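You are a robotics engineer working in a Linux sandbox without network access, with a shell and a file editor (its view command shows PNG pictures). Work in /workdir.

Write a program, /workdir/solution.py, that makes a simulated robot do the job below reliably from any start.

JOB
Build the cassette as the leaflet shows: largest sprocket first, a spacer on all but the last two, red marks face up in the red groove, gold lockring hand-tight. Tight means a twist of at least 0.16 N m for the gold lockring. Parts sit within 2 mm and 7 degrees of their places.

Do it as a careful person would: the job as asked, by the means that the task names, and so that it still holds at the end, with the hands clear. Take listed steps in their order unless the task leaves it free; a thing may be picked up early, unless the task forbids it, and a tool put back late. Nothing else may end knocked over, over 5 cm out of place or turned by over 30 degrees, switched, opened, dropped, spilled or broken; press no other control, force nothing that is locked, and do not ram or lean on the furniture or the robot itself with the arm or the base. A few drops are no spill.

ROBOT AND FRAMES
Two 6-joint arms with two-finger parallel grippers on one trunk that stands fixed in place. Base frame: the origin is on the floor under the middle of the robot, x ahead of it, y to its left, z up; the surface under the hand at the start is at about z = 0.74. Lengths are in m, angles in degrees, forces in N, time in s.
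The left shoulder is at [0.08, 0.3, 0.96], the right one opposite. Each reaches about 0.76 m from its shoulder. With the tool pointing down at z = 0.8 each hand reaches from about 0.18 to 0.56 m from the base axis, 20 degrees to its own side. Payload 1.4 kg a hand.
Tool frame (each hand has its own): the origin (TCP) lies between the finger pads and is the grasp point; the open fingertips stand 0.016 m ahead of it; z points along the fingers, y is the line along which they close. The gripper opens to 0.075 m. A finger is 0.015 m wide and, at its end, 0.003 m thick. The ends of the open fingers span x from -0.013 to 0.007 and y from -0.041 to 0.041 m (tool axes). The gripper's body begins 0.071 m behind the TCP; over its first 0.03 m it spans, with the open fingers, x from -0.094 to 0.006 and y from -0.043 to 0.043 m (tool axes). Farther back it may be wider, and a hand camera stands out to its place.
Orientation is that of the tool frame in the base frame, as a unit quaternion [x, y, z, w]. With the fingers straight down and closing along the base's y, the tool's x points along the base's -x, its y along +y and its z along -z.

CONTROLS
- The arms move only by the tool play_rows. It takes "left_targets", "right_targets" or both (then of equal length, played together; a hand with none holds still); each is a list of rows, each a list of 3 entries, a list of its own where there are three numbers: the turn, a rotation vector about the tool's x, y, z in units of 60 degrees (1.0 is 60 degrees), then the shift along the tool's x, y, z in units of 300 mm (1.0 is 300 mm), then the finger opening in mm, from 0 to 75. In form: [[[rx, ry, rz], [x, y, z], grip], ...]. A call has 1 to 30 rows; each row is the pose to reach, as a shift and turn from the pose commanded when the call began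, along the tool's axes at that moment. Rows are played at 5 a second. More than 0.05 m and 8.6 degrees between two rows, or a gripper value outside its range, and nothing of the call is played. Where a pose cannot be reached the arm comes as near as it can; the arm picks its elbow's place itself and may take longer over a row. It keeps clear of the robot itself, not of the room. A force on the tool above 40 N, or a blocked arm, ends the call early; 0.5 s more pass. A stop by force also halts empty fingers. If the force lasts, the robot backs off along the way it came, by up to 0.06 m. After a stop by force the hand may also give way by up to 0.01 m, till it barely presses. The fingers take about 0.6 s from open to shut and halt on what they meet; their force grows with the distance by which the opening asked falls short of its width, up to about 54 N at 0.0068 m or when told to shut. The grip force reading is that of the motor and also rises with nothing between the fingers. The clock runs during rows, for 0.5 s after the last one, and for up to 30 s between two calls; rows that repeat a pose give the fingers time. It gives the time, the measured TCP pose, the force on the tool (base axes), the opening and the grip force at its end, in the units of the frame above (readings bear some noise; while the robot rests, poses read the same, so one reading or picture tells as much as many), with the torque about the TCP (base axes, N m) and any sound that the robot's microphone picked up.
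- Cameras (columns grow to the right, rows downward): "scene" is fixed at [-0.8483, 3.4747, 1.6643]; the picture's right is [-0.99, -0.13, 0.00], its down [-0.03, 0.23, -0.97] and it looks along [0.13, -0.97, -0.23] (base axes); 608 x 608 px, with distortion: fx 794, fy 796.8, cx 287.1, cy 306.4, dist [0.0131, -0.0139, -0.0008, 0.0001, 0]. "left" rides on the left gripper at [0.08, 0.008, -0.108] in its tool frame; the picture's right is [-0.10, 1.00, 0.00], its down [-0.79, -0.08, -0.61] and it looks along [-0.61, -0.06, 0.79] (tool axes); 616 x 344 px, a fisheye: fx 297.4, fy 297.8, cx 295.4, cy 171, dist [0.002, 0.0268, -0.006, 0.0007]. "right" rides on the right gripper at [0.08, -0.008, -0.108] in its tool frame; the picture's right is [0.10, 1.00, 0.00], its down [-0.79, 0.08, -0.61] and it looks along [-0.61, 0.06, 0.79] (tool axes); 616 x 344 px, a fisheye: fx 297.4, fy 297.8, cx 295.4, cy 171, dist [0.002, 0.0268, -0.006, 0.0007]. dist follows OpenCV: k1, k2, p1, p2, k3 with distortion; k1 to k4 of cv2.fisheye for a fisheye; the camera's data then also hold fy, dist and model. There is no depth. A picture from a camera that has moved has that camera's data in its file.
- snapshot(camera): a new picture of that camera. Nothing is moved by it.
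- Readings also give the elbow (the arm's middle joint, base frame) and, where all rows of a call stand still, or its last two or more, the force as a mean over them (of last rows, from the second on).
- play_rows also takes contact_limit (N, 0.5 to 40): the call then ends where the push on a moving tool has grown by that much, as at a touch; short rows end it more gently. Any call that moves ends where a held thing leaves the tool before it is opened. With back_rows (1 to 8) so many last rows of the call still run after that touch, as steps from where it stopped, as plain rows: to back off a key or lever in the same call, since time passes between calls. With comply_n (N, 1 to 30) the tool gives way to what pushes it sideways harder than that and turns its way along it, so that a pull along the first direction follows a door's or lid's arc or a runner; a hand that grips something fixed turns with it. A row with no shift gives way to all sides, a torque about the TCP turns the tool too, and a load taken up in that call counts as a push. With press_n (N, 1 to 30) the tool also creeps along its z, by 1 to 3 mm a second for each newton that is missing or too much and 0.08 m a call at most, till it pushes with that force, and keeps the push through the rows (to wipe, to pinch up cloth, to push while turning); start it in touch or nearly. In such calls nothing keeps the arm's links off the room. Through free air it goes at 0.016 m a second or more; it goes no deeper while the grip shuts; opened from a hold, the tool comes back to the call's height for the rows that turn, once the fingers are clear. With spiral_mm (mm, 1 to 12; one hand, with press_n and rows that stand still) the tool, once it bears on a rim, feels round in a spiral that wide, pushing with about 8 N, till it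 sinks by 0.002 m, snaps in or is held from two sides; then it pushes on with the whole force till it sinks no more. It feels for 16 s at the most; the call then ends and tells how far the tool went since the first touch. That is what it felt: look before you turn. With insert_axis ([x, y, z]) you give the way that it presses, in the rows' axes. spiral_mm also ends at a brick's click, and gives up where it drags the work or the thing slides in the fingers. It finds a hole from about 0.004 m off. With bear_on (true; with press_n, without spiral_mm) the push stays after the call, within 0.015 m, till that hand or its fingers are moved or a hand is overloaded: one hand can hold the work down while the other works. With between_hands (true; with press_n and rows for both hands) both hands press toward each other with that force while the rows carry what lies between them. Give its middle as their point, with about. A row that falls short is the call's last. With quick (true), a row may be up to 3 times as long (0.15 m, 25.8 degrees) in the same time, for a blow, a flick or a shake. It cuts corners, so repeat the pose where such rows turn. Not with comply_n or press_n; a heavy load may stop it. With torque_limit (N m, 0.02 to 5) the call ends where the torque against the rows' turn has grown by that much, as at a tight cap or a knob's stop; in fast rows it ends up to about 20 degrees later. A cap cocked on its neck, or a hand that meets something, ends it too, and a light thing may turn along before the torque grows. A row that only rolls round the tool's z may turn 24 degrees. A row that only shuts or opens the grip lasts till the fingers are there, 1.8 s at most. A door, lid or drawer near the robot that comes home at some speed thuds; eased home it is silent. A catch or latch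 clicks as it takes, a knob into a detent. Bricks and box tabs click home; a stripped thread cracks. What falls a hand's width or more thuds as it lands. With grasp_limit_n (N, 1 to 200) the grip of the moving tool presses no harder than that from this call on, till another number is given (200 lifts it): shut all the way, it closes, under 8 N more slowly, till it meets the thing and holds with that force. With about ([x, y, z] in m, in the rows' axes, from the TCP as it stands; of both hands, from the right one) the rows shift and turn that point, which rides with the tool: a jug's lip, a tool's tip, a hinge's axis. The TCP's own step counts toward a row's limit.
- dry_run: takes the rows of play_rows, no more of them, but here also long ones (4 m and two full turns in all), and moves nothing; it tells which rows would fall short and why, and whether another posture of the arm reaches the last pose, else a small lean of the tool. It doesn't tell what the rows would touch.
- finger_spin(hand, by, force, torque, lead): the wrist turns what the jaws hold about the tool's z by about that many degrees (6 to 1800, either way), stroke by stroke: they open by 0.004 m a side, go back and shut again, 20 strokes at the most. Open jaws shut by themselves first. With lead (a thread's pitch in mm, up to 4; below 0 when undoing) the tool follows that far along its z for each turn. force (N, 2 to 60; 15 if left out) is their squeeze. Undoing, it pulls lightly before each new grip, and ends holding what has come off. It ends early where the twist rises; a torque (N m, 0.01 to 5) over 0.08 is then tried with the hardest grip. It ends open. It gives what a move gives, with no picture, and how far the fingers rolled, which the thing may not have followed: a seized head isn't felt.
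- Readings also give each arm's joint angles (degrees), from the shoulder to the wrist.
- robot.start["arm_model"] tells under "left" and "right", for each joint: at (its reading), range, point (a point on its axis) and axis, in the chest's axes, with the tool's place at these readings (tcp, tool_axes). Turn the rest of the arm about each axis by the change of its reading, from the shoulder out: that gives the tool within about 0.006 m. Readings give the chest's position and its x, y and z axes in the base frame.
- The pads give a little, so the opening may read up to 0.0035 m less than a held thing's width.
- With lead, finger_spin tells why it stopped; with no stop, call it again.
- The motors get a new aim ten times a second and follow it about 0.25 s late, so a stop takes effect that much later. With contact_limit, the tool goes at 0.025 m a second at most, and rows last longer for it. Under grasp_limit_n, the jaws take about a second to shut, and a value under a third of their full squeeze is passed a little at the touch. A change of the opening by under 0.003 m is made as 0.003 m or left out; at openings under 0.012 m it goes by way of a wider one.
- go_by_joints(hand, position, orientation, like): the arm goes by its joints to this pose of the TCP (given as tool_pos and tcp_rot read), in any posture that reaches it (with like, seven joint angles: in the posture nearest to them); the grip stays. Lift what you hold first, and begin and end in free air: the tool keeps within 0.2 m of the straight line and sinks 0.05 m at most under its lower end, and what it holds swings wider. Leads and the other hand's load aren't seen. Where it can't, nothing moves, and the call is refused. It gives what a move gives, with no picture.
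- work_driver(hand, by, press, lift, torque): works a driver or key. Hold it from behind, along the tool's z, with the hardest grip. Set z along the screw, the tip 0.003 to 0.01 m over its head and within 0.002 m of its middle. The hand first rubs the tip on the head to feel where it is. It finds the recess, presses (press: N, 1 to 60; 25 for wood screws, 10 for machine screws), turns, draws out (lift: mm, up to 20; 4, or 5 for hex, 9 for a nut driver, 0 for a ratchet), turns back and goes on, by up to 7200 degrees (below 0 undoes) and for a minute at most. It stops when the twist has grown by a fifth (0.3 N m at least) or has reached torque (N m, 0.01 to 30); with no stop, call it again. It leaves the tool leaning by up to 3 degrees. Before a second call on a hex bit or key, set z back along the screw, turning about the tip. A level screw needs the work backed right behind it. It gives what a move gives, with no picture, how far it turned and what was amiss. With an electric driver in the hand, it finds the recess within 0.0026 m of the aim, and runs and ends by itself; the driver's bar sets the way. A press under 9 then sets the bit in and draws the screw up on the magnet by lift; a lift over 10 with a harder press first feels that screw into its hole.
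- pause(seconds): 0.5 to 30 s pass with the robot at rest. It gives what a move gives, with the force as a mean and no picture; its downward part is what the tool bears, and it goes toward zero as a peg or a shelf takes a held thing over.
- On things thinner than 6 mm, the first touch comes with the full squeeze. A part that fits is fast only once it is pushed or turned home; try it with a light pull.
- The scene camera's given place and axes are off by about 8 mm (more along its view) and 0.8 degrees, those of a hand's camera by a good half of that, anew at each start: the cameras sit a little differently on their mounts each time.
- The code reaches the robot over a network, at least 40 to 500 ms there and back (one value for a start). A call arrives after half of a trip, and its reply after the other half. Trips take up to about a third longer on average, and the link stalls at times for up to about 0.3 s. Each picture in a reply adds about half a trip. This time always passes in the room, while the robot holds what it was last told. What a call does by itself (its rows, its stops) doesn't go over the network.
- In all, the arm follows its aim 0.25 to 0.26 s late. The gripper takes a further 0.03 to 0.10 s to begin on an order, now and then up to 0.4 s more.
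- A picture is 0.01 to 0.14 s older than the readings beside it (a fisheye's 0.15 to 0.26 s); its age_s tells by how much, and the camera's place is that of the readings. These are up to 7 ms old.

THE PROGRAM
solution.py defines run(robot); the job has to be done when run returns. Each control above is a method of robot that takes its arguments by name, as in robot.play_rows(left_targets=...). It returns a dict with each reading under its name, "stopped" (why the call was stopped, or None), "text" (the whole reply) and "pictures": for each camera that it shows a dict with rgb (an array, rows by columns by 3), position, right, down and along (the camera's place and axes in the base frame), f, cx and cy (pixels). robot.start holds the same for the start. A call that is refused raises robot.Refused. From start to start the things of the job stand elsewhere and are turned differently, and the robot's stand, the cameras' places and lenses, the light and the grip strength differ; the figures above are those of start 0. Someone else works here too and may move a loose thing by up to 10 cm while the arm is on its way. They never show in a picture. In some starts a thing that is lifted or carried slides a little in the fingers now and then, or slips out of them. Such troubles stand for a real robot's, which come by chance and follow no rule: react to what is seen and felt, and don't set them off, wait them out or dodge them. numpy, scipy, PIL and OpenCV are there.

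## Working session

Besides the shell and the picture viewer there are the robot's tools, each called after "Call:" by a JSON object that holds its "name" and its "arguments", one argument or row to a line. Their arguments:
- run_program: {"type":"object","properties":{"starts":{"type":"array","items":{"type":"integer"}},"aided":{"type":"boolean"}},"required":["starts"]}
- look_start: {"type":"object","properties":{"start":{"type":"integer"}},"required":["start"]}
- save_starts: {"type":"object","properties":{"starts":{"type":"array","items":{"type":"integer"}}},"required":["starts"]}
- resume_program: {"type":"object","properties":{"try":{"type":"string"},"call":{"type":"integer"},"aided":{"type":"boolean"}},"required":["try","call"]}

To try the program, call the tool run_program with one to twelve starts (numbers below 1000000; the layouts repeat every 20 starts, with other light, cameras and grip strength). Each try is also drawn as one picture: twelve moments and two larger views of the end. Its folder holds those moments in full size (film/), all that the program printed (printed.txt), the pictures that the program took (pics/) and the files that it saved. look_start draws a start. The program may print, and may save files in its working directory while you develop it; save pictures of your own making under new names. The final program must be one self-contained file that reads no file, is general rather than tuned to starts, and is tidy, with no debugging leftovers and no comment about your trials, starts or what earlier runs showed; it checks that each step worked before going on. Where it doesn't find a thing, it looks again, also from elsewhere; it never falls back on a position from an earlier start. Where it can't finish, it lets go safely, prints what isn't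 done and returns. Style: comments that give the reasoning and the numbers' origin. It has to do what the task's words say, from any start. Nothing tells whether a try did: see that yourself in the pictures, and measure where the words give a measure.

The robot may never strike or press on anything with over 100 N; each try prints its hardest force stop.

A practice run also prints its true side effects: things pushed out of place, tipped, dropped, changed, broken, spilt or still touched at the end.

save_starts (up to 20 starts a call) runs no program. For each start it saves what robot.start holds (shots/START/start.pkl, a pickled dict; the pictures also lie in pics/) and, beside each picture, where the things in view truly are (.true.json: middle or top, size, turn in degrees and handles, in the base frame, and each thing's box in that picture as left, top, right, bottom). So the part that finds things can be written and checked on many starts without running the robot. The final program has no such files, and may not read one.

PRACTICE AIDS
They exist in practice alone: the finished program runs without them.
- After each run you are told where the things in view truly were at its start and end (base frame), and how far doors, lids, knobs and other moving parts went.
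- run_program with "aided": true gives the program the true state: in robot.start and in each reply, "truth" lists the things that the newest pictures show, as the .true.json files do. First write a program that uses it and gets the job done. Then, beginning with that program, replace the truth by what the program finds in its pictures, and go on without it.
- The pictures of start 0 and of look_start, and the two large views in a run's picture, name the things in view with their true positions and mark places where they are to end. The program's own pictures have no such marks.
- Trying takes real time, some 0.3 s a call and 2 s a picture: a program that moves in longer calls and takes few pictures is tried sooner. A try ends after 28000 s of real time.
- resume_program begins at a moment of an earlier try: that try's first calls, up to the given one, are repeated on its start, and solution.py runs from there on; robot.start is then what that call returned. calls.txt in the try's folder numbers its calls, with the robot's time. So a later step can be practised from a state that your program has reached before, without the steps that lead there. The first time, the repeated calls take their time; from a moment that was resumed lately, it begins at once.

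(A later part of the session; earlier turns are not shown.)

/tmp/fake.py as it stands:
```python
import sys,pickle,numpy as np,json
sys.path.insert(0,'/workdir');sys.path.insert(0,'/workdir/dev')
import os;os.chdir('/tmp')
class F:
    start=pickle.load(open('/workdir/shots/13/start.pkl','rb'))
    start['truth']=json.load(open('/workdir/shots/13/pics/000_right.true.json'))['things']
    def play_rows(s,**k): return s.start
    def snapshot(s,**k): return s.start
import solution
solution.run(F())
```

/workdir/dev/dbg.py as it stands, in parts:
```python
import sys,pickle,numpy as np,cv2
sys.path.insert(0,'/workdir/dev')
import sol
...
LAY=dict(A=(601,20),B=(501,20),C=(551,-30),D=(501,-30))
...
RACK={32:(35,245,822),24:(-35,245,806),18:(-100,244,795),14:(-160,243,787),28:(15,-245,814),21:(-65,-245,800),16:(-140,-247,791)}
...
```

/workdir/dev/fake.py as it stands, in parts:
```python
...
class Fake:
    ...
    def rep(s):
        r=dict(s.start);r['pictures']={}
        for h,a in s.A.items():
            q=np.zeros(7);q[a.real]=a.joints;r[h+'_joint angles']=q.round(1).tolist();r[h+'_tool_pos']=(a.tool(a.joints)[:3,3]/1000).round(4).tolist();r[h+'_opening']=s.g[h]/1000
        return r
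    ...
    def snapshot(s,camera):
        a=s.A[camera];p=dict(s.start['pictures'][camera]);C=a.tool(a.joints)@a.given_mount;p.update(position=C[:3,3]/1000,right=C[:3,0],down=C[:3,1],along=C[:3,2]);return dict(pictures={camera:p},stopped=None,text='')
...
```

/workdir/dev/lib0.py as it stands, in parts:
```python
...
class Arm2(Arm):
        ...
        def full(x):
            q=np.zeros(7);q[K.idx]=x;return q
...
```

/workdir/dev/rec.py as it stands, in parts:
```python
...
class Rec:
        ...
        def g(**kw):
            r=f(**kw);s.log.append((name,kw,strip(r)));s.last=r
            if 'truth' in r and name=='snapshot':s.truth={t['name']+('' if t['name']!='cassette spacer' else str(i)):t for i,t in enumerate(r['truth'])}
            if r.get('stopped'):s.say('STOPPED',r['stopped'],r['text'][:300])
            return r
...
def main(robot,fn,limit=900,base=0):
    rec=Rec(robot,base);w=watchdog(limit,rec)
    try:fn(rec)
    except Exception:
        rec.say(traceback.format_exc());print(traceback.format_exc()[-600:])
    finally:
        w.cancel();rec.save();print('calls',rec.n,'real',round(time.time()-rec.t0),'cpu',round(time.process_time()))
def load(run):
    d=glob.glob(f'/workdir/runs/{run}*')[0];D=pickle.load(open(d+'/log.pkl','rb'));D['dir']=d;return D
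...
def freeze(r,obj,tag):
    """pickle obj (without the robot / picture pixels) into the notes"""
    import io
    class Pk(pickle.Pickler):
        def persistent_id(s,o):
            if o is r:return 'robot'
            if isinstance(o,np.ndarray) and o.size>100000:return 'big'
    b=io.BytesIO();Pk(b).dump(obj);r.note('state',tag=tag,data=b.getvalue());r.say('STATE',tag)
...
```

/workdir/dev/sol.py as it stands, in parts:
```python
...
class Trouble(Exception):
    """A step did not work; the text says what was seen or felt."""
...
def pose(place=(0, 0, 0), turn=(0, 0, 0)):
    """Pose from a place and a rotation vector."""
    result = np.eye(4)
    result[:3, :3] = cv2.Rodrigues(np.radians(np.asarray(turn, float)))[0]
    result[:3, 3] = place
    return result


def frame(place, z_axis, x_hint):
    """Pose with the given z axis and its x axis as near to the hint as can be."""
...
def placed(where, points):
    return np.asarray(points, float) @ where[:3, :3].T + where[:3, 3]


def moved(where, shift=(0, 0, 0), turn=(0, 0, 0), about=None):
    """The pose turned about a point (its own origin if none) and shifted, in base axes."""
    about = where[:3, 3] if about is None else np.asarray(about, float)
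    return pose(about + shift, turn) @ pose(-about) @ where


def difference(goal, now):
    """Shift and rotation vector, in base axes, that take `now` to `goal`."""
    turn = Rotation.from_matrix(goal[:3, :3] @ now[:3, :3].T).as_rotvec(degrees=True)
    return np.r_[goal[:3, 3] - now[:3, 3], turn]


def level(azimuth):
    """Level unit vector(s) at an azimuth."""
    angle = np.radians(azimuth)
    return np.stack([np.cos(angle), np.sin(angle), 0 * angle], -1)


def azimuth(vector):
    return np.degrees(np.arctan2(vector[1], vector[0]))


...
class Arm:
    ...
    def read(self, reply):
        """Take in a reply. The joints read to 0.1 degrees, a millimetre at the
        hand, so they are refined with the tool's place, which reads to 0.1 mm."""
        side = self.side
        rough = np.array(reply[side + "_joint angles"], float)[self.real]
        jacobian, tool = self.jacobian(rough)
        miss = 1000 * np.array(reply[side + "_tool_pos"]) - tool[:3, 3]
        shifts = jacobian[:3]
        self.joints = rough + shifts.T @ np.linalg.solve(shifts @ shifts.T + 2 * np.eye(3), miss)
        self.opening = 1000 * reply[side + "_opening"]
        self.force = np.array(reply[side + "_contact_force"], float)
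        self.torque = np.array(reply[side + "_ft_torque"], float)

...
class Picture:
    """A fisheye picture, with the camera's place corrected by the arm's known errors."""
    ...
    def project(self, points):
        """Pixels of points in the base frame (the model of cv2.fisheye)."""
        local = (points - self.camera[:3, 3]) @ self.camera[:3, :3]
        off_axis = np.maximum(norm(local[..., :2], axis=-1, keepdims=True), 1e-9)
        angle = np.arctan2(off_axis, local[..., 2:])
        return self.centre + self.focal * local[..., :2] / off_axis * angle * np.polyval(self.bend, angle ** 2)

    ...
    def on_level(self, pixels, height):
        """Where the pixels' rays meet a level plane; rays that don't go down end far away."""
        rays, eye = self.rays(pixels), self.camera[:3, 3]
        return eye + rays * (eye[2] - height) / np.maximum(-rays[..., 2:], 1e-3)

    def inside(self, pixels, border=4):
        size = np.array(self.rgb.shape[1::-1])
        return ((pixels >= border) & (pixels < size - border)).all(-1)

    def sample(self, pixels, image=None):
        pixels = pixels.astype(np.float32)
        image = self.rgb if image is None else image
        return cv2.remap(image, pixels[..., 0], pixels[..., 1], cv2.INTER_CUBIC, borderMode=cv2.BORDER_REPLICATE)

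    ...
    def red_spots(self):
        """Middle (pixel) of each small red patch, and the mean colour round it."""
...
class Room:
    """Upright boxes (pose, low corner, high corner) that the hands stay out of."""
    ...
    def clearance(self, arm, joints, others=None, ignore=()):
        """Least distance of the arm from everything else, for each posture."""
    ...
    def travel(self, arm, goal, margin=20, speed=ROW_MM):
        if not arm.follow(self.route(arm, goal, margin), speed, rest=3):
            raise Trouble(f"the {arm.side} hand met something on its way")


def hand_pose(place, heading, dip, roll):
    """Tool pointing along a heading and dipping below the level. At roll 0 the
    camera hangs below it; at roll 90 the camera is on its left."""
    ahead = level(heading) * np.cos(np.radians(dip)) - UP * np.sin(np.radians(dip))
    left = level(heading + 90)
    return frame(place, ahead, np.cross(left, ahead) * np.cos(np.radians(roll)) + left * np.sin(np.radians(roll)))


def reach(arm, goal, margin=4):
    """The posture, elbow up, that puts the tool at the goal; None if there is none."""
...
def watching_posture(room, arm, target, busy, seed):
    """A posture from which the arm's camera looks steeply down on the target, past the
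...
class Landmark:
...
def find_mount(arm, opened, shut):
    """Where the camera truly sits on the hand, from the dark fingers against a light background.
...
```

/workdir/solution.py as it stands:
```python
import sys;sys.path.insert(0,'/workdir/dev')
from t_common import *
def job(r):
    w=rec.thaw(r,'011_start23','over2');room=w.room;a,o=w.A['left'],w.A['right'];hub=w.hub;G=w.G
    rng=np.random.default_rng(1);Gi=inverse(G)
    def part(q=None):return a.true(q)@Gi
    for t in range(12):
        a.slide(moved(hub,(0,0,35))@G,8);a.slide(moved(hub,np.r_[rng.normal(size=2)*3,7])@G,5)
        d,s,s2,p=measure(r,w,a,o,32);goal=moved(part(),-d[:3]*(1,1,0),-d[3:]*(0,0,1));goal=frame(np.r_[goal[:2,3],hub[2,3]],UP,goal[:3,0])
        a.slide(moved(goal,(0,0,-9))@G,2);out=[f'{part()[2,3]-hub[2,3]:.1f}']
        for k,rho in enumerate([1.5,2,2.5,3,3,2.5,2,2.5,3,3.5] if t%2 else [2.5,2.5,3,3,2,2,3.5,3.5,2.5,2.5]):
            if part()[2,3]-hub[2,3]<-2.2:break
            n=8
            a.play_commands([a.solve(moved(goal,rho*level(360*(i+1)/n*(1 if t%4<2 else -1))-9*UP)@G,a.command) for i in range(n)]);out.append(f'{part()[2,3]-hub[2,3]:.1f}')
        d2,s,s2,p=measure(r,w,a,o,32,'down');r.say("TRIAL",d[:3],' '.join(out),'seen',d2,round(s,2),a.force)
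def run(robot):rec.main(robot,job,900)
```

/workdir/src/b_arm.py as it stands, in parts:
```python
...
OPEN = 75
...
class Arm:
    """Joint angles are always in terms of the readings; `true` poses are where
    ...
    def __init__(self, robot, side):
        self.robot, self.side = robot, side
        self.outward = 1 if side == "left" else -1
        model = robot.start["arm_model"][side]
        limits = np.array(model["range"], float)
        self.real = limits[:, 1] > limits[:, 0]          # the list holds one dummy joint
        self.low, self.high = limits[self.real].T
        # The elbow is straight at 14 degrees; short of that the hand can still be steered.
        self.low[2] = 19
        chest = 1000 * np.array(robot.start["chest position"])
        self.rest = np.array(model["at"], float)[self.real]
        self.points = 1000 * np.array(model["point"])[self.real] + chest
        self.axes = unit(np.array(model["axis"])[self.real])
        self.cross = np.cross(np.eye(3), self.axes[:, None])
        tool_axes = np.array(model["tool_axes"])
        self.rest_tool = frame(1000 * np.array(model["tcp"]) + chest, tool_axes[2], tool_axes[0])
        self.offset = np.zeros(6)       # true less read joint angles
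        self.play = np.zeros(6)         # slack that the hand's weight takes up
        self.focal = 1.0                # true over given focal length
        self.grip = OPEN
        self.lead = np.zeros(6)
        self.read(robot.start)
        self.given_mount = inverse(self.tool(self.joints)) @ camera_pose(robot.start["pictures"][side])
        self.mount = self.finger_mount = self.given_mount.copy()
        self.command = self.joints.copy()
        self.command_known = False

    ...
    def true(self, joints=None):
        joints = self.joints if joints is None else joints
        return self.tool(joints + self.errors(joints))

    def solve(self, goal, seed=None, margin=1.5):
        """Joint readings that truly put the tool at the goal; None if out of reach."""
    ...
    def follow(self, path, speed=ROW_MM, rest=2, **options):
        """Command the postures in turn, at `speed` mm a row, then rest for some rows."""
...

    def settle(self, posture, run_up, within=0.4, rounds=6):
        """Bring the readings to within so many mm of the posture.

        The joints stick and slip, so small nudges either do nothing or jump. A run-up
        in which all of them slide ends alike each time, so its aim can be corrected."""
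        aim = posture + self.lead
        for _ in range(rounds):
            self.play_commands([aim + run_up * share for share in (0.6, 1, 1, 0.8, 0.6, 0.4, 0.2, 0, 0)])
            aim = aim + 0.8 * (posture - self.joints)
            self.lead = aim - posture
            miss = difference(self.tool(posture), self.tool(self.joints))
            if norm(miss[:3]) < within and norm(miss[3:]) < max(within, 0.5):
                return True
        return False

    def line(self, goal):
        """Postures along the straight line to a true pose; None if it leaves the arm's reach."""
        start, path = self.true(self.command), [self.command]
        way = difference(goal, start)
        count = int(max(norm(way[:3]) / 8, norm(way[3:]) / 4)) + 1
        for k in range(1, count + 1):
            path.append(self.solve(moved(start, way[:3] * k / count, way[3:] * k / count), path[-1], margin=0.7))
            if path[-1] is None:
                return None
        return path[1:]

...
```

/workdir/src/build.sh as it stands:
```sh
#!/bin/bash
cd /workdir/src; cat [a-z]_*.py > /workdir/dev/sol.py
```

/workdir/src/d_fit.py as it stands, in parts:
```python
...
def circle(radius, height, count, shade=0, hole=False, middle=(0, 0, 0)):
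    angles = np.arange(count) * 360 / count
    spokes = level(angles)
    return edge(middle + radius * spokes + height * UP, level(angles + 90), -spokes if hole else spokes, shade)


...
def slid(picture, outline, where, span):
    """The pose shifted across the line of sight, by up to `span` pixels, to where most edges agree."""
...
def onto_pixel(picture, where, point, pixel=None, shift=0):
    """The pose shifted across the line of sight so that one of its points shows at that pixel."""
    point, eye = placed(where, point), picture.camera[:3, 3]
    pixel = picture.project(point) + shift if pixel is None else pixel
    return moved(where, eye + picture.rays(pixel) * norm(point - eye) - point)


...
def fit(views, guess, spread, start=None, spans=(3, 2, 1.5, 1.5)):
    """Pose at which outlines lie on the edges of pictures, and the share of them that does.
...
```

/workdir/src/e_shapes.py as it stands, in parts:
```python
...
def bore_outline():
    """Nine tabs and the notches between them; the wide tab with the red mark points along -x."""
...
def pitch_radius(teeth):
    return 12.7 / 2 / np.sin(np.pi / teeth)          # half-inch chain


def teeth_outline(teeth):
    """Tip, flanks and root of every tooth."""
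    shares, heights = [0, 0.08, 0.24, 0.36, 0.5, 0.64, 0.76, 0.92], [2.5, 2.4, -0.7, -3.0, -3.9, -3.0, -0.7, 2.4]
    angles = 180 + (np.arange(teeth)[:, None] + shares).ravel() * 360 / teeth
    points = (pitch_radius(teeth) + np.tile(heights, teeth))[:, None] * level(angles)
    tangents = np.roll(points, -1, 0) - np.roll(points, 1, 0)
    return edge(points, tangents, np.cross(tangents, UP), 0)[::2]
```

Call:
{"name": "resume_program", "arguments": {
  "try": "011_start23",
  "call": 87
}}

```text
start 23: the program ran to its end; ended at 263 s after 48 calls; force stops 0; side effects: cs sprocket is still touched; picture: runs/013_start23/film.png
truly, at the start (base frame, m): thirty-two-tooth sprocket middle [0.536, 0.215, 0.822], turned -90.0 degrees; cassette spacer middle [0.346, 0.092, 0.763], turned -90.0 degrees; twenty-eight-tooth sprocket middle [0.516, -0.275, 0.814], turned -90.0 degrees; cassette spacer middle [0.421, 0.092, 0.763], turned -90.0 degrees; twenty-four-tooth sprocket middle [0.466, 0.215, 0.806], turned -90.0 degrees; cassette spacer middle [0.496, 0.092, 0.763], turned -90.0 degrees; twenty-one-tooth sprocket middle [0.436, -0.275, 0.8], turned -90.0 degrees; cassette spacer middle [0.346, -0.152, 0.763], turned -90.0 degrees; eighteen-tooth sprocket middle [0.401, 0.214, 0.795], turned -90.0 degrees; cassette spacer middle [0.421, -0.152, 0.763], turned -90.0 degrees; sixteen-tooth sprocket middle [0.361, -0.277, 0.791], turned -90.0 degrees; cassette spacer middle [0.496, -0.152, 0.763], turned -90.0 degrees; fourteen-tooth sprocket middle [0.341, 0.213, 0.787], turned -90.0 degrees; twelve-tooth sprocket middle [0.356, 0.012, 0.764], turned -90.0 degrees; gold lockring middle [0.356, -0.072, 0.764], turned -90.0 degrees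; red t-shirt middle [0.458, -0.576, 0.77], its own corners (two of the hem, then the upper outer ends) [[0.551, -0.503, 0.743], [0.414, -0.539, 0.742], [0.418, -0.559, 0.754], [0.541, -0.587, 0.741]], the middle of its top edge [0.398, -0.611, 0.745], 19% lying open
truly, at the end (base frame, m): thirty-two-tooth sprocket middle [0.501, -0.03, 0.905], turned 90.0 degrees; cassette spacer middle [0.346, 0.092, 0.763], turned -90.0 degrees; twenty-eight-tooth sprocket middle [0.516, -0.275, 0.814], turned -90.0 degrees; cassette spacer middle [0.421, 0.092, 0.763], turned -90.0 degrees; twenty-four-tooth sprocket middle [0.466, 0.215, 0.807], turned -90.0 degrees; cassette spacer middle [0.496, 0.092, 0.763], turned -90.0 degrees; twenty-one-tooth sprocket middle [0.436, -0.275, 0.801], turned -90.0 degrees; cassette spacer middle [0.346, -0.152, 0.763], turned -90.0 degrees; eighteen-tooth sprocket middle [0.401, 0.214, 0.795], turned -90.0 degrees; cassette spacer middle [0.421, -0.152, 0.763], turned -90.0 degrees; sixteen-tooth sprocket middle [0.361, -0.277, 0.791], turned -90.0 degrees; cassette spacer middle [0.496, -0.152, 0.763], turned -90.0 degrees; fourteen-tooth sprocket middle [0.341, 0.213, 0.787], turned -90.0 degrees; twelve-tooth sprocket middle [0.356, 0.012, 0.764], turned -90.0 degrees; gold lockring middle [0.356, -0.072, 0.764], turned -90.0 degrees; hub stand middle [0.501, -0.03, 0.835], turned -90.0 degrees
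calls 135 real 238 cpu 2
```

```bash
cd /workdir && cut -c1-190 runs/013_start23/log.txt
```

```text
[91] TRIAL [ 1.13 -0.44] -9.8 seen [-0.12  0.67 -9.95  1.2   0.18 -0.28] 0.68 [-1.   0.5 -0.8]
[95] TRIAL [ 0.2  -0.04] -10.7 seen [ -0.04   0.17 -10.81   1.82   0.38  -0.07] 0.68 [-0.4 -0.8 -0.1]
[99] TRIAL [ 0.12 -0.1 ] -11.9 seen [ -0.13   0.87 -12.31   1.52   0.5   -0.31] 0.69 [-1.   0.7 -0.1]
[103] TRIAL [-0.23  0.29] -13.3 seen [ -0.11   0.92 -13.67   1.28   1.01  -0.45] 0.65 [-1.2  1.7  0.1]
[107] TRIAL [ 0.09 -0.31] -10.8 seen [ -0.38   0.51 -11.19   1.43   0.42  -0.31] 0.67 [-0.9  0.3  0.3]
[111] TRIAL [ 0.05 -0.17] -12.2 seen [ -0.08   1.11 -12.74   0.9    0.94  -0.5 ] 0.61 [-0.4  1.2 -0.6]
[115] TRIAL [0.09 0.21] -12.9 seen [ -0.18   0.79 -13.44   1.18   0.75  -0.4 ] 0.63 [ 0.1  0.8 -0.3]
[119] TRIAL [ 0.19 -0.04] -11.8 seen [ -0.56   0.53 -11.76   1.4    0.25  -0.47] 0.68 [1.5 0.7 0.4]
[123] TRIAL [-0.01 -0.02] -10.3 seen [ -0.14   0.51 -10.52   1.25   0.23  -0.14] 0.71 [ 0.6 -0.3 -0.2]
[127] TRIAL [ 0.3  -0.19] -12.0 seen [ -0.26  -0.13 -12.38   1.6    0.22  -0.22] 0.6 [-0.6  0.6 -0.3]
[131] TRIAL [ 0.17 -0.18] -10.1 seen [ -0.2    0.01 -10.25   1.4    0.11  -0.08] 0.71 [-0.4  0.7  0.1]
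[135] TRIAL [0.08 0.13] -13.0 seen [ -0.42   0.75 -13.57   1.48  -0.05  -0.39] 0.67 [ 0.1  0.1 -1.7]
```

```bash
cd /workdir && sed -i 's|        a.slide(moved(hub,np.r_\[rng.normal(size=2)\*2,9\])@G,4)|        a.slide(moved(hub,(0,0,35))@G,8);a.slide(moved(hub,np.r_[rng.normal(size=2)*3,7])@G,5)|; s|r.say(.TRIAL.,d\[:2\]|r.say("TRIAL",d[:3]|' solution.py && cat solution.py | sed -n 6,10p && python -c "import ast;ast.parse(open('solution.py').read())"
```

```text
    def part(q=None):return a.true(q)@Gi
    for t in range(12):
        a.slide(moved(hub,(0,0,35))@G,8);a.slide(moved(hub,np.r_[rng.normal(size=2)*3,7])@G,5)
        d,s,s2,p=measure(r,w,a,o,32);goal=moved(part(),-d[:3]*(1,1,0),-d[3:]*(0,0,1));goal=frame(np.r_[goal[:2,3],hub[2,3]],UP,goal[:3,0])
        a.slide(moved(goal,(0,0,-9))@G,2);out=[f'{part()[2,3]-hub[2,3]:.1f}']
```

Call:
{"name": "resume_program", "arguments": {
  "try": "011_start23",
  "call": 87
}}

```text
start 23: the program ran to its end; ended at 325 s after 76 calls; force stops 0; side effects: cs sprocket is still touched; picture: runs/014_start23/film.png
truly, at the start (base frame, m): thirty-two-tooth sprocket middle [0.536, 0.215, 0.822], turned -90.0 degrees; cassette spacer middle [0.346, 0.092, 0.763], turned -90.0 degrees; twenty-eight-tooth sprocket middle [0.516, -0.275, 0.814], turned -90.0 degrees; cassette spacer middle [0.421, 0.092, 0.763], turned -90.0 degrees; twenty-four-tooth sprocket middle [0.466, 0.215, 0.806], turned -90.0 degrees; cassette spacer middle [0.496, 0.092, 0.763], turned -90.0 degrees; twenty-one-tooth sprocket middle [0.436, -0.275, 0.8], turned -90.0 degrees; cassette spacer middle [0.346, -0.152, 0.763], turned -90.0 degrees; eighteen-tooth sprocket middle [0.401, 0.214, 0.795], turned -90.0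 degrees; cassette spacer middle [0.421, -0.152, 0.763], turned -90.0 degrees; sixteen-tooth sprocket middle [0.361, -0.277, 0.791], turned -90.0 degrees; cassette spacer middle [0.496, -0.152, 0.763], turned -90.0 degrees; fourteen-tooth sprocket middle [0.341, 0.213, 0.787], turned -90.0 degrees; twelve-tooth sprocket middle [0.356, 0.012, 0.764], turned -90.0 degrees; gold lockring middle [0.356, -0.072, 0.764], turned -90.0 degrees; red t-shirt middle [0.458, -0.576, 0.77], its own corners (two of the hem, then the upper outer ends) [[0.551, -0.503, 0.743], [0.414, -0.539, 0.742], [0.418, -0.559, 0.754], [0.541, -0.587, 0.741]], the middle of its top edge [0.398, -0.611, 0.745], 19% lying open
truly, at the end (base frame, m): thirty-two-tooth sprocket middle [0.501, -0.03, 0.908], turned 90.0 degrees; cassette spacer middle [0.346, 0.092, 0.763], turned -90.0 degrees; twenty-eight-tooth sprocket middle [0.516, -0.275, 0.814], turned -90.0 degrees; cassette spacer middle [0.421, 0.092, 0.763], turned -90.0 degrees; twenty-four-tooth sprocket middle [0.466, 0.215, 0.807], turned -90.0 degrees; cassette spacer middle [0.496, 0.092, 0.763], turned -90.0 degrees; twenty-one-tooth sprocket middle [0.436, -0.275, 0.801], turned -90.0 degrees; cassette spacer middle [0.346, -0.152, 0.763], turned -90.0 degrees; eighteen-tooth sprocket middle [0.401, 0.214, 0.795], turned -90.0 degrees; cassette spacer middle [0.421, -0.152, 0.763], turned -90.0 degrees; sixteen-tooth sprocket middle [0.361, -0.277, 0.791], turned -90.0 degrees; cassette spacer middle [0.496, -0.152, 0.763], turned -90.0 degrees; fourteen-tooth sprocket middle [0.341, 0.213, 0.787], turned -90.0 degrees; twelve-tooth sprocket middle [0.356, 0.012, 0.764], turned -90.0 degrees; gold lockring middle [0.356, -0.072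, 0.764], turned -90.0 degrees; hub stand middle [0.501, -0.03, 0.835], turned -90.0 degrees
calls 163 real 360 cpu 2
```

```bash
cd /workdir && cut -c1-190 runs/014_start23/log.txt
```

```text
[94] TRIAL [0.9  0.96 2.89] 0.4 0.5 -11.8 seen [  0.37   0.23 -12.11   1.22   0.54  -0.28] 0.66 [-1.2  0.  -0.1]
[102] TRIAL [ 1.99 -2.07  1.35] 0.7 0.8 0.8 -12.5 seen [  0.51   0.49 -13.02   0.4    1.51  -0.53] 0.58 [-0.7 -0.7 -1.5]
[112] TRIAL [2.23 1.63 2.11] 0.7 0.7 0.7 0.6 0.2 -11.6 seen [  0.52   0.02 -11.76   1.63   0.91  -0.42] 0.59 [-0.5  0.6  0.5]
[117] TRIAL [-0.57  0.9   4.54] -12.1 seen [ -0.22   0.91 -12.71   1.42   0.64  -0.5 ] 0.71 [-0.5  0.3  0.5]
[122] TRIAL [0.78 0.55 1.79] -6.9 seen [-0.05  0.54 -7.17  0.77 -0.54 -0.2 ] 0.84 [-1.   0.3  1. ]
[127] TRIAL [-0.07  0.91  2.12] -11.8 seen [ -0.01   0.52 -12.19   1.78   0.74  -0.47] 0.7 [-1.   0.2 -0.6]
[132] TRIAL [-0.1   0.57  2.15] -11.4 seen [ -0.06   0.58 -11.71   1.43   0.73  -0.46] 0.63 [ 0.   0.7 -1. ]
[137] TRIAL [-0.48  2.06  2.82] -11.0 seen [ -0.15   0.63 -11.31   1.19  -0.17  -0.12] 0.67 [-0.1  0.6 -0.2]
[142] TRIAL [0.14 0.04 1.14] -12.1 seen [ -0.36   0.61 -12.24   1.68   0.38  -0.34] 0.67 [-0.4  1.9 -0.2]
[147] TRIAL [ 0.36 -0.37  2.52] -9.7 seen [-0.59  0.26 -9.94  1.75 -0.07 -0.36] 0.71 [-0.1 -0.5  0.7]
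[153] TRIAL [ 0.74 -1.95  1.93] 0.3 -11.7 seen [  0.42  -0.03 -11.59   1.49   0.12  -0.41] 0.63 [-1.5  2.2 -0.4]
[163] TRIAL [3.48 2.   1.74] 0.6 0.5 0.4 0.6 0.3 -10.7 seen [  0.17   0.07 -10.86   1.65   0.05  -0.36] 0.7 [-1.5  1.   0.6]
```

```bash
cd /workdir
python - <<'E'
p='/workdir/src/b_arm.py';s=open(p).read()
i=s.index("    def settle(");j=s.index("    def line(")
s=s[:i]+s[j:]
s=s.replace("        self.lead = np.zeros(6)\n","")
i=s.index("    def line(")
s=s[:i]+'''    def line(self, goals):
        """Postures along straight lines through true poses; None if they leave the arm's reach."""
        start, path = self.true(self.command), [self.command]
        for goal in goals:
            way = difference(goal, start)
            count = int(max(norm(way[:3]) / 8, norm(way[3:]) / 4)) + 1
            for k in range(1, count + 1):
                path.append(self.solve(moved(start, way[:3] * k / count, way[3:] * k / count), path[-1], margin=0.7))
                if path[-1] is None:
                    return None
            start = goal
        return path[1:]

    def slide(self, *goals, speed=8, **options):
        """Command the hand along straight lines through true poses."""
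        path = self.line(goals)
        if path is None:
            raise Trouble(f"the {self.side} hand can't reach {goals[-1][:3, 3].round()}")
        if not self.follow(path, speed, **options):
            raise Trouble(f"the {self.side} hand met something at {self.true()[:3, 3].round()}")

    def led(self, goal):
        """The command for a goal, if the hand trails it as it trails its command now."""
        lag = difference(self.true(self.command), self.true())
        return moved(goal, lag[:3], lag[3:])

    def lower_to(self, goal, within, speed=5):
        """Come down on a true pose, in free air, to within so many mm.

        The joints stick and slip, so a small nudge either does nothing or jumps.
        Coming down anew with a corrected aim ends more alike each time."""
        self.slide(self.led(goal), speed=speed)
        for _ in range(4):
            if norm(difference(goal, self.true())[:3]) < within:
                break
            aim = self.led(goal)
            self.slide(moved(aim, 12 * UP), aim, speed=4)

    def set_grip(self, opening, **options):
        self.grip = opening
        self.follow([self.command], rest=5, **options)

    def look(self):
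        return Picture(self, self.robot.snapshot(camera=self.side)["pictures"][self.side])
'''
open(p,'w').write(s)

p='/workdir/src/d_fit.py';s=open(p).read()
s+='''

def find(picture, outline, guess, spread, reach_pixels=12, spans=(3, 2, 1.5, 1.5)):
    """Like `fit`, for a thing that may show some pixels away from where it is expected."""
    if picture.inside(picture.project(placed(guess, outline[:, :3]))).sum() < 8:
        return guess, 0.0
    return fit([(picture, outline)], guess, spread, slid(picture, outline, guess, reach_pixels)[0], spans)
'''
open(p,'w').write(s)
E
cat > src/h_job.py <<'E'


# ---------------------------------------------------------------------------
# The job
# ---------------------------------------------------------------------------

RACKED = (32, 28, 24, 21, 18, 16, 14)
SMALLEST = 12
SPROCKET_THICKNESS, SPACER_THICKNESS, SMALLEST_THICKNESS = 1.8, 3.0, 5.0
BODY_LENGTH = 35.0
MARK_RADIUS = 20.7
SPACER_RADIUS = 21.5
VIEWS = [((320, 170, 910), 20, 70, 0), ((330, 150, 900), 30, 70, 30), ((370, 160, 910), 20, 60, 30),
         ((380, 180, 940), 10, 40, 60), ((370, 120, 910), -30, 70, -30), ((320, 120, 930), -70, 50, -60),
         ((600, -30, 1010), -40, 50, -120), ((590, -40, 980), -30, 50, 90), ((430, 20, 970), 40, 30, -150)]
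WATCHING = np.array([15, 52, 48, 40, 65, 108.0])


class Part:
    """A part's frame has its origin in the middle of its top face, z up, and x away from its red mark."""

    def __init__(self, name, radius, thickness, outline, keyed):
        self.name, self.radius, self.thickness, self.outline, self.keyed = name, radius, thickness, outline, keyed
        self.grip = None        # the tool's pose in the part's frame
        self.room = 0           # how far above its seat the fingers have to let it go

    def spheres(self):
        middles = placed(inverse(self.grip), 0.7 * self.radius * level(np.arange(0, 360, 30)))
        return np.c_[middles, np.full(len(middles), 0.3 * self.radius + 1)]


def sprocket(teeth):
    thickness = SMALLEST_THICKNESS if teeth == SMALLEST else SPROCKET_THICKNESS
    outline = np.vstack([bore_outline(), teeth_outline(teeth)])
    return Part(f"{teeth}-tooth sprocket", pitch_radius(teeth) + 2.5, thickness, outline, True)


def spacer():
    return Part("spacer", SPACER_RADIUS, SPACER_THICKNESS, circle(SPACER_RADIUS, 0, 60, -1), False)


def rim_grip(heading, dip, depth, height=5):
    """The tool's pose in a part's frame for a grip across its rim, `depth` below its top face.

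    The hand dips, so a corner of each pad is lowest; the rim is held `height` above it."""
    tool = hand_pose((0, 0, 0), heading, dip, 0)
    slope = np.tan(np.radians(dip))
    contact = placed(tool, (6.5, 0, TIP_Z)) + height * (UP + level(heading) * min((slope - 1 / slope) / 2, 7 / height))
    return moved(tool, -contact - depth * UP)


class Job:
    def __init__(self, robot):
        self.arms = {side: Arm(robot, side) for side in ("left", "right")}
        self.room = Room(self.arms)
        self.top = -BODY_LENGTH          # of the stack, from the top of the freehub body
        self.yaw_known = False

    def other(self, arm):
        return self.arms["right" if arm.side == "left" else "left"]

    def nearer(self, place):
        return self.arms["left" if place[1] > self.hub[1, 3] else "right"]

    def park(self, arm):
        self.room.travel(arm, reach(arm, hand_pose((380, 380 * arm.outward, 1000), 0, 45, 0)), 25)

    # --- finding things

    def calibrate(self):
        room = self.room
        room.boxes.update(low=(pose(), (0, -900, 0), (1500, 900, 840)), kit=(pose(), (430, -400, 0), (1500, 400, 920)),
                          leaflet=(pose((615, 0, 745), (0, 29, 0)), (0, -230, -50), (300, 230, 310)))
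        for arm in self.arms.values():
            arm.slide(moved(arm.true(), (-40, 0, 90)), speed=30)
            room.travel(arm, reach(arm, hand_pose((400, 380 * arm.outward, 1050), 0, 10, 0)), 30)
            opened = arm.look()
            arm.set_grip(0)
            support = find_mount(arm, opened, arm.look())
            say("mount", support)  #D
        pictures = []
        for arm in self.arms.values():
            side = arm.outward
            for place, heading, dip, roll in VIEWS:
                room.travel(arm, reach(arm, hand_pose(np.multiply(place, (1, side, 1)), heading * side, dip, roll * side)), 30)
                pictures.append(arm.look())
            self.park(arm)
        kit = Kit(self.arms, pictures)
        self.hub = kit.hub
        local = inverse(kit.hub)
        marks = sorted((placed(local, mark.place) for mark in kit.marks), key=lambda place: -place[2])
        self.marks = dict(zip(RACKED, marks))
        self.discs = [placed(local, peg.place) for peg in kit.pegs]
        self.lockring = placed(local, kit.lockring)
        self.smallest = min(self.discs, key=lambda disc: norm(disc - marks[-1]) if len(marks) > 7 else norm(disc - self.lockring * (1, -1, 1)))
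        self.spacers = [disc for disc in self.discs if disc is not self.smallest]
        say("hub", self.hub[:3, 3], azimuth(self.hub[:3, 0]), len(marks), len(self.discs), [arm.offset for arm in self.arms.values()])  #D
        self.furnish()

    def rack_pose(self, mark):
        return frame(mark - MARK_RADIUS * UP, -self.hub[:3, 0], -UP)

    def furnish(self):
        """Tell the room where the work stands."""
        hub, peg_z = self.hub, -HUB_ABOVE_PEGS
        boxes = dict(trunk=self.room.boxes["trunk"], board=(hub, (-900, -900, -900), (900, 900, peg_z - 13)),
                     plate=(hub, (-55, -65, -900), (55, 65, peg_z + 3)), hub=(hub, (-28, -28, -900), (28, 28, 0)),
                     leaflet=(hub @ pose((115, 0, -174), (0, 29, 0)), (0, -180, -50), (200, 180, 310)))
        for number, place in enumerate(self.discs + [self.lockring]):
            boxes["peg", number] = (hub, place - (22, 22, 20), place + (22, 22, 2))
        if self.top > -BODY_LENGTH:
            for turn in (0, 45):
                boxes["stack", turn] = (hub @ pose(turn=(0, 0, turn)), (-55, -55, -BODY_LENGTH), (55, 55, min(self.top, -25)))
        for teeth, mark in self.marks.items():
            radius = pitch_radius(teeth) + 2.5
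            boxes[teeth] = (self.rack_pose(placed(hub, mark)), (-radius, -radius, -5), (radius, radius, 5))
        self.room.boxes = boxes

    def see_hub(self, picture):
        """The hub's pose as this picture shows it, from its cap and the white pegs round it."""
        cap = circle(CAP_RADIUS, 0, 32, 1)
        discs = np.vstack([circle(PEG_RADIUS, 0, 24, 1, middle=disc) for disc in self.discs])
        hub, support = find(picture, discs, self.hub, (4, 4, 1.5, 0.7, 0.7, 1.5), 16, (5, 3, 2, 1.5))
        centre, cap_support = find(picture, cap, hub, (3, 3, 4, 0.01, 0.01, 0.01), 10)
        hub = onto_pixel(picture, hub, (0, 0, 0), picture.project(centre[:3, 3]))
        say("see_hub", difference(hub, self.hub), round(support, 2), round(cap_support, 2), difference(centre, hub)[2].round(1))  #D
        if not self.yaw_known:
            angles = np.arange(0, 360, 1.5)
            shades = picture.sample(picture.project(placed(hub, 25.67 * level(angles) - 40.6 * UP))[None])[0].sum(1)
            turn = pose(turn=(0, 0, np.degrees(np.angle(shades @ np.exp(16j * np.radians(angles)))) / 16))
            say("yaw", azimuth(turn[:3, 0]))  #D
            self.hub, hub, self.yaw_known = self.hub @ turn, hub @ turn, True
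            for place in self.discs + list(self.marks.values()) + [self.lockring]:
                place[:] = placed(inverse(turn), place)
        return hub

    # --- picking

    def pick_racked(self, teeth):
        part, mark = sprocket(teeth), placed(self.hub, self.marks[teeth])
        arm = self.nearer(mark)
        tips = max(part.radius - 18, 20)
        part.grip = frame((-tips - TIP_Z, 0, -part.thickness / 2), (1, 0, 0), np.array([0, arm.outward, 0.0]))
        part.room = 0 if self.top == -BODY_LENGTH else 3.5

        def grip_pose(mark):
            upright = self.rack_pose(mark) @ part.grip
            for tilt in range(30):
                tool = moved(upright, turn=-tilt * self.hub[:3, 1], about=placed(upright, (0, 0, 8)))
                if all(reach(arm, moved(tool, rise * UP), 2.5) is not None for rise in (-3, 24)):
                    say("tilt", tilt)  #D
                    return tool
            raise Trouble(f"the {part.name} is out of reach")

        def above(tool, rise, back):
            """Higher up, the hand has to lean more to reach as far."""
            for tilt in range(0, 30, 2):
                result = moved(tool, rise * UP - back * self.hub[:3, 0], -tilt * self.hub[:3, 1])
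                if reach(arm, result, 2.5) is not None:
                    return result
            raise Trouble(f"the {part.name} is out of reach")

        arm.grip = 24
        self.room.travel(arm, reach(arm, above(grip_pose(mark), 45, 85), 2), 18)
        picture = arm.look()
        seen = [picture.on_level(pixel, mark[2]) for pixel, _ in picture.red_spots()]
        found = min(seen, key=lambda place: norm(place - mark), default=None)
        say("mark", None if found is None else found - mark)  #D
        if found is None or norm(found - mark) > 10:
            raise Trouble(f"the {part.name} isn't in its rack")
        tool = grip_pose(found)
        arm.slide(above(tool, 45, 0), moved(tool, 22 * UP), speed=15)
        arm.lower_to(tool, 1.5)
        say("at pick", difference(tool, arm.true()))  #D
        arm.set_grip(0, grasp_limit_n=5)
        say("gripped", arm.opening, arm.force, arm.torque, difference(tool, arm.true()))  #D
        arm.slide(moved(tool, 24 * UP), above(tool, 45, 0), speed=4)
        say("lifted", arm.opening, arm.force, arm.torque, difference(tool, arm.true()))  #D
        arm.set_grip(0, grasp_limit_n=200)
        say("squeezed", arm.opening, arm.force, arm.torque)  #D
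        arm.look()  #D
        if not 0.7 < arm.opening < 3:
            raise Trouble(f"the {part.name} isn't in the fingers")
        del self.marks[teeth]
        return arm, part

    def steepest(self, arm, heading):
        """The steepest dip, up to 52 degrees, at which the hand can bring a part down on the hub."""
        for dip in range(52, 38, -1):
            if all(reach(arm, self.hub @ pose((0, 0, rise)) @ rim_grip(heading, dip, 0), 3) is not None for rise in (-30, 32)):
                return dip
        raise Trouble("the hub is out of reach")

    def roomiest(self, arm, place, dip, headings):
        """Of these headings, the one that leaves the hand most room at a peg."""
        def room_at(heading):
            joints = reach(arm, moved(rim_grip(heading, dip, 0), place + 14 * UP), 6)
            return -99 if joints is None else min(self.room.clearance(arm, joints), 25) - abs(heading + 20 * arm.outward) / 10
        return max(headings, key=room_at)

    def take_by_rim(self, arm, part, where, outline, offset):
        """Grip a part that lies on a peg. `outline` is looked for, and lies `offset` above the part."""
        arm.grip = min(2 * part.radius + 16, OPEN)
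        tool = where @ part.grip
        self.room.travel(arm, reach(arm, moved(tool, 55 * UP)), 15)
        arm.slide(moved(tool, 40 * UP))
        found, support = find(arm.look(), outline, moved(where, offset * UP), (4, 4, 1.5, 0.3, 0.3, 4 if part.keyed else 0.01), 16)
        say("peg", difference(found, moved(where, offset * UP)), support)  #D
        tool = frame(found[:3, 3] - offset * UP, UP, found[:3, 0]) @ part.grip
        arm.slide(arm.led(moved(tool, 15 * UP)))
        arm.lower_to(tool, 1.0)
        say("at pick", difference(tool, arm.true()))  #D
        arm.look()  #D
        arm.set_grip(0, grasp_limit_n=200)
        say("gripped", arm.opening, arm.force, arm.torque, difference(tool, arm.true()))  #D
        return tool

    def lift_off(self, arm, part):
        arm.slide(moved(arm.true(arm.command), 45 * UP), speed=5)
        say("lifted", arm.opening, arm.force, arm.torque)  #D
        arm.look()  #D
        if not -7 < arm.opening - 2 * part.radius < 2:
            raise Trouble(f"the {part.name} isn't in the fingers")

    def pick_spacer(self, arm):
        part = spacer()
        disc = max(self.spacers, key=lambda disc: (np.sign(disc[1]) * arm.outward, disc[0]))
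        place = placed(self.hub, disc) - 0.5 * UP
        heading = -30 * arm.outward
        dip = self.steepest(arm, heading)
        part.grip, part.room = rim_grip(heading, dip, 1.5), 2.5
        turn = self.roomiest(arm, place, dip, range(-60, 61, 10)) - heading
        say("spacer", disc, dip, turn + heading)  #D
        self.take_by_rim(arm, part, pose(place, (0, 0, turn)), circle(PEG_RADIUS, 0, 48, 1), 0.5)
        self.lift_off(arm, part)
        self.spacers = [other for other in self.spacers if other is not disc]
        return part

    # --- putting on

    def watch(self, arm, part):
        """Bring the other hand's camera over the hub; returns that hand."""
        eye = self.other(arm)
        postures = [reach(arm, self.hub @ pose(shift) @ part.grip, 2) for shift in ((0, 0, 25), (0, 0, self.top + 5))]
        if any(posture is None for posture in postures):
            raise Trouble("the hub is out of reach")
        middles, radii = spheres(arm, np.array(postures), part.spheres())
        eye.grip = 0
        posture, cost = watching_posture(self.room, eye, self.hub[:3, 3], (np.vstack(middles), np.tile(radii, 2)), WATCHING)
        say("watch", posture, round(cost, 1))  #D
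        self.room.travel(eye, posture, 18)
        return eye

    def see_held(self, eye, arm, part, hub):
        """Shift and turn that would centre the held part on the hub's axis."""
        guess = hub @ inverse(self.hub) @ arm.true() @ inverse(part.grip)
        picture = eye.look()
        outline = part.outline[~hidden(picture, placed(guess, part.outline[:, :3]), guess @ part.grip, arm.opening)]
        found, support = find(picture, outline, guess, (3, 3, 1, 1.5, 1.5, 4 if part.keyed else 0.01), 16)
        miss = difference(np.eye(4), inverse(hub) @ found)
        note(picture, outline, found)  #D
        say("held", miss, round(support, 2), "kin", difference(found, guess))  #D
        return miss, support

    def put_on(self, arm, part):
        self.room.load[arm.side] = part.spheres()
        self.furnish()
        eye = self.watch(arm, part)
        hub = self.see_hub(eye.look())
        in_hand = inverse(part.grip)

        def height():
            return (arm.true() @ in_hand)[2, 3] - self.hub[2, 3] - part.thickness

        def centred(miss, rise):
            """The tool's pose with the part level and on the axis, its underside so high above the hub."""
            now = moved(arm.true() @ in_hand, self.hub[:3, :3] @ miss[:3], miss[5] * UP * part.keyed)
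            return frame(np.r_[now[:2, 3], self.hub[2, 3] + part.thickness + rise], UP, now[:3, 0]) @ part.grip

        self.room.travel(arm, reach(arm, self.hub @ pose((0, 0, 25)) @ part.grip, 2), 12, 25)
        arm.slide(arm.led(self.hub @ pose((0, 0, 5 + part.thickness)) @ part.grip), speed=5)
        sag = (arm.true(arm.command) - arm.true())[2, 3]
        say("hover", height(), sag)  #D
        lowest = self.top + part.room
        miss, support = self.see_held(eye, arm, part, hub)
        arm.slide(centred(miss, sag + 3), centred(miss, sag - 12), speed=2)
        for attempt in range(14):
            say("height", round(height(), 1), arm.force)  #D
            if height() < -4:
                break
            miss, support = self.see_held(eye, arm, part, hub)
            middle = centred(miss, sag - 12)
            axis = (middle @ in_hand)[:3, 3]
            size, way = (2, 2.8, 2.4, 3.3)[attempt % 4], (-1) ** attempt
            arm.slide(*[moved(middle, size * level(way * angle), part.keyed * np.cos(np.radians(2 * angle)) * UP, axis)
                        for angle in range(45, 361, 45)], middle, rest=0)
        else:
            raise Trouble(f"the {part.name} doesn't go onto the splines")
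        down = centred(np.zeros(6), lowest - 2)
        arm.slide(down, speed=3)
        say("down", round(height(), 1), "aim", lowest, arm.force, arm.torque)  #D
        arm.look()  #D
        if arm.opening < 10:
            arm.set_grip(9)
            away = moved(down, -45 * down[:3, 2])
        else:
            arm.set_grip(min(arm.opening + 12, OPEN))
            away = moved(down, -45 * level(azimuth(down[:3, 2])) + (20 - lowest) * UP)
        self.room.load[arm.side] = None
        arm.slide(away, speed=5)
        arm.slide(moved(away, -25 * level(azimuth(down[:3, 2])) + 15 * UP), speed=10)
        arm.look()  #D
        self.top += part.thickness
        picture = eye.look()
        seat = hub @ pose((0, 0, self.top))
        found, support = find(picture, part.outline, seat, (1, 1, 8, 3, 3, 3 if part.keyed else 0.01), 6)
        note(picture, part.outline, found)  #D
        say("SEATED", part.name, difference(inverse(seat) @ found, np.eye(4)), round(support, 2), truth(part.name))  #D
        self.furnish()

    def add_racked(self, teeth):
        arm, part = self.pick_racked(teeth)
        self.put_on(arm, part)
        return arm

    def add_spacer(self, arm):
        self.put_on(arm, self.pick_spacer(arm))
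E
cat >> src/e_shapes.py <<'E'


def hidden(picture, points, tool, opening):
    """Which points a hand's fingers hide from the camera, going by a box round each pad."""
    shares = np.array([0, 0.02, 0.05, 0.09, 0.14, 0.2, 0.3, 0.4])[:, None, None]
    x, y, z = np.moveaxis(placed(inverse(tool), points + shares * (picture.camera[:3, 3] - points)), -1, 0)
    back, out = TIP_Z - z, abs(y) - opening / 2
    thickness = np.interp(back, (0, 30, 60), (3, 6.5, 19))
    return ((back > -2) & (x < 9) & (x > -10 - 0.7 * back) & (out > -2) & (out < thickness + 2)).any(0)
E
cat > src/a_dev.py <<'E'
DEV = {}  #D
def say(*a): DEV['r'].say(*a) if DEV else None  #D
def note(p, outline, where): DEV['r'].note('fit', outline=outline, where=where) if DEV else None  #D
def truth(name):  #D
    T = getattr(DEV.get('r'), '__dict__', {}).get('truth', {}); hub = T.get('hub stand')  #D
    return [(k[:14], np.round(1000 * np.array(t['middle']) - [1000 * hub['middle'][0], 1000 * hub['middle'][1], 919]).tolist(), t.get('turn_degrees'), t.get('tilt_degrees')) for k, t in T.items() if hub and 'middle' in t and t['middle'][2] > .87][-2:]  #D
E
python - <<'E'
import pickle
D=pickle.load(open('/workdir/runs/011_start23/log.pkl','rb'))
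print([e[2]['truth'][0] for e in D['log'] if e[0]=='snapshot'][-1])
E
```

```text
{'name': 'thirty-two-tooth sprocket', 'centre': [0.502, -0.031, 0.931], 'size': [0.135, 0.131, 0.002], 'yaw': 90.0, 'tilt': 1, 'foot_top_z': [0.929, 0.933]}
```

```bash
cd /workdir && cat > src/a_dev.py <<'E'
DEV = {}  #D
def say(*a): DEV['r'].say(*a) if DEV else None  #D
def note(p, outline, where): DEV['r'].note('fit', outline=outline, where=where, pic=p.n) if DEV else None  #D
def truth(name):  #D
    T = getattr(DEV.get('r'), '__dict__', {}).get('truth', {}); hub = T.get('hub stand')  #D
    S = sorted([t for k, t in T.items() if hub and t.get('centre', [0, 0, 0])[2] > .875 and 'leaf' not in k], key=lambda t: t['centre'][2])  #D
    return [(t['name'][:12], np.round(1000 * np.array(t['centre']) - [1000 * hub['centre'][0], 1000 * hub['centre'][1], 919]).tolist(), t.get('yaw'), t.get('tilt')) for t in S[-1:]]  #D
E
cat > dev/hook.py <<'E'
import sys;sys.path.insert(0,'/workdir/dev')
import rec,sol
from sol import *
def hook(r):
    sol.DEV['r']=r;plain=sol.Arm.look
    def look(a):
        p=plain(a);p.n=r.n;r.note('look',h=a.side,tag=sys._getframe(1).f_code.co_name,q=a.joints.copy(),cmd=a.command.copy(),opening=a.opening,camera=p.camera.copy(),tool=p.tool.copy(),focal=p.focal);return p
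    sol.Arm.look=look
E
cat > dev/fake2.py <<'E'
"""Fake robot with stubbed vision for offline checks: fake2.py LAYOUT"""
import sys,os;sys.path[:0]=['/workdir','/workdir/dev']
from fake import *;import sol,solution
from dbg import LAY,RACK
L=sys.argv[1] if len(sys.argv)>1 else 'C';H=np.r_[LAY[L],0.];MK=[H+(x,y,z+20.7) for x,y,z in RACK.values()]
class K:
    def __init__(s,A,P):
        s.hub=pose(H+(0,0,919));s.marks=[Landmark(m,{}) for m in MK+[H+(-126.5,42,767.5)]];s.lockring=H+(-145,-42,768)
        s.pegs=[Landmark(H+(x,y,765.5),{}) for x,y in[(x,y) for x in(-155,-80,-5) for y in(122,-122)]+[(-145,42)]]
sol.Kit=K;sol.find_mount=lambda *a:1;sol.find=lambda p,o,g,*a,**k:(g,1.)
sol.Picture.red_spots=lambda p:[(p.project(m),np.zeros(3)) for m in MK]
F=Fake(13);F.held=1.4;rep=F.rep
def rep2():
    r=rep()
    for h in F.g:r[h+'_opening']=max(F.g[h],F.held)/1000
    return r
F.rep=rep2;tb=sol.Job.take_by_rim;pr=sol.Job.pick_racked;sh=sol.Job.see_hub
def tb2(s,arm,part,*a,**k):F.held=2*part.radius-1;return tb(s,arm,part,*a,**k)
def pr2(s,*a):F.held=1.4;return pr(s,*a)
sol.Job.take_by_rim=tb2;sol.Job.pick_racked=pr2;sol.Job.see_hub=lambda s,p:s.hub
os.chdir('/tmp');solution.run(F)
E
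cat > solution.py <<'E'
import sys;sys.path.insert(0,'/workdir/dev')
from hook import *
def job(r):
    hook(r);J=Job(r);J.calibrate();rec.freeze(r,J,'survey')
    for n in RACKED:
        a=J.add_racked(n);rec.freeze(r,J,n)
        if n!=14:J.add_spacer(a);rec.freeze(r,J,f's{n}')
def run(robot):rec.main(robot,job,2500)
E
src/build.sh; for L in A B C D; do timeout 280 python dev/fake2.py $L; grep "tilt\|watch\|spacer \[" /tmp/log.txt | sed 's/\[[0-9]*\] //; s/watch \[.*\]/w/; s/spacer \[.*\]/sp/' | tr '\n' ' '; echo; done
```

```text
calls 347 real 15 cpu 16
tilt 18 tilt 18 w 8.4 sp 51 -30 w 58.5 SEATED sp tilt 12 tilt 12 w 9.9 sp 47 20 w 44.5 SEATED sp tilt 1 tilt 1 w 8.5 sp 51 -20 w 56.0 SEATED sp tilt 0 tilt 0 w 5.9 sp 47 20 w 32.5 SEATED sp tilt 0 tilt 0 w 7.4 sp 51 -20 w 43.8 SEATED sp tilt 0 tilt 0 w 5.1 sp 47 20 w 31.0 SEATED sp tilt 0 tilt 0 w 7.2 
back (most recent call last):
  File "/workdir/dev/rec.py", line 33, in main
    try:fn(rec)
        ~~^^^^^
  File "/workdir/solution.py", line 6, in job
    a=J.add_racked(n);rec.freeze(r,J,n)
  File "/workdir/dev/sol.py", line 1213, in add_racked
    self.put_on(arm, part)
    ~~~~~~~~~~~^^^^^^^^^^^
  File "/workdir/dev/sol.py", line 1200, in put_on
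    arm.slide(away, speed=5)
    ~~~~~~~~~^^^^^^^^^^^^^^^
  File "/workdir/dev/sol.py", line 261, in slide
    raise Trouble(f"the {self.side} hand can't reach {goals[-1][:3, 3].round()}")
sol.Trouble: the left hand can't reach [391.  20. 883.]

calls 73 real 2 cpu 3
tilt 0 tilt 0 w 5.0 
calls 346 real 15 cpu 16
tilt 8 tilt 8 w 5.1 sp 52 -30 w 28.8 SEATED sp tilt 2 tilt 2 w 9.7 sp 52 50 w 42.0 SEATED sp tilt 0 tilt 0 w 8.4 sp 52 -20 w 27.1 SEATED sp tilt 0 tilt 0 w 6.7 sp 52 20 w 36.3 SEATED sp tilt 0 tilt 0 w 4.0 sp 52 -20 w 26.2 SEATED sp tilt 0 tilt 0 w 4.2 sp 52 20 w 34.2 SEATED sp tilt 0 tilt 0 w 5.3 
ack (most recent call last):
  File "/workdir/dev/rec.py", line 33, in main
    try:fn(rec)
        ~~^^^^^
  File "/workdir/solution.py", line 6, in job
    a=J.add_racked(n);rec.freeze(r,J,n)
  File "/workdir/dev/sol.py", line 1213, in add_racked
    self.put_on(arm, part)
    ~~~~~~~~~~~^^^^^^^^^^^
  File "/workdir/dev/sol.py", line 1200, in put_on
    arm.slide(away, speed=5)
    ~~~~~~~~~^^^^^^^^^^^^^^^
  File "/workdir/dev/sol.py", line 261, in slide
    raise Trouble(f"the {self.side} hand can't reach {goals[-1][:3, 3].round()}")
sol.Trouble: the right hand can't reach [399. -30. 891.]

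calls 118 real 5 cpu 5
tilt 0 tilt 0 w 4.3 sp 52 -30 w 27.5 SEATED sp tilt 0 tilt 0 w 8.9 
```

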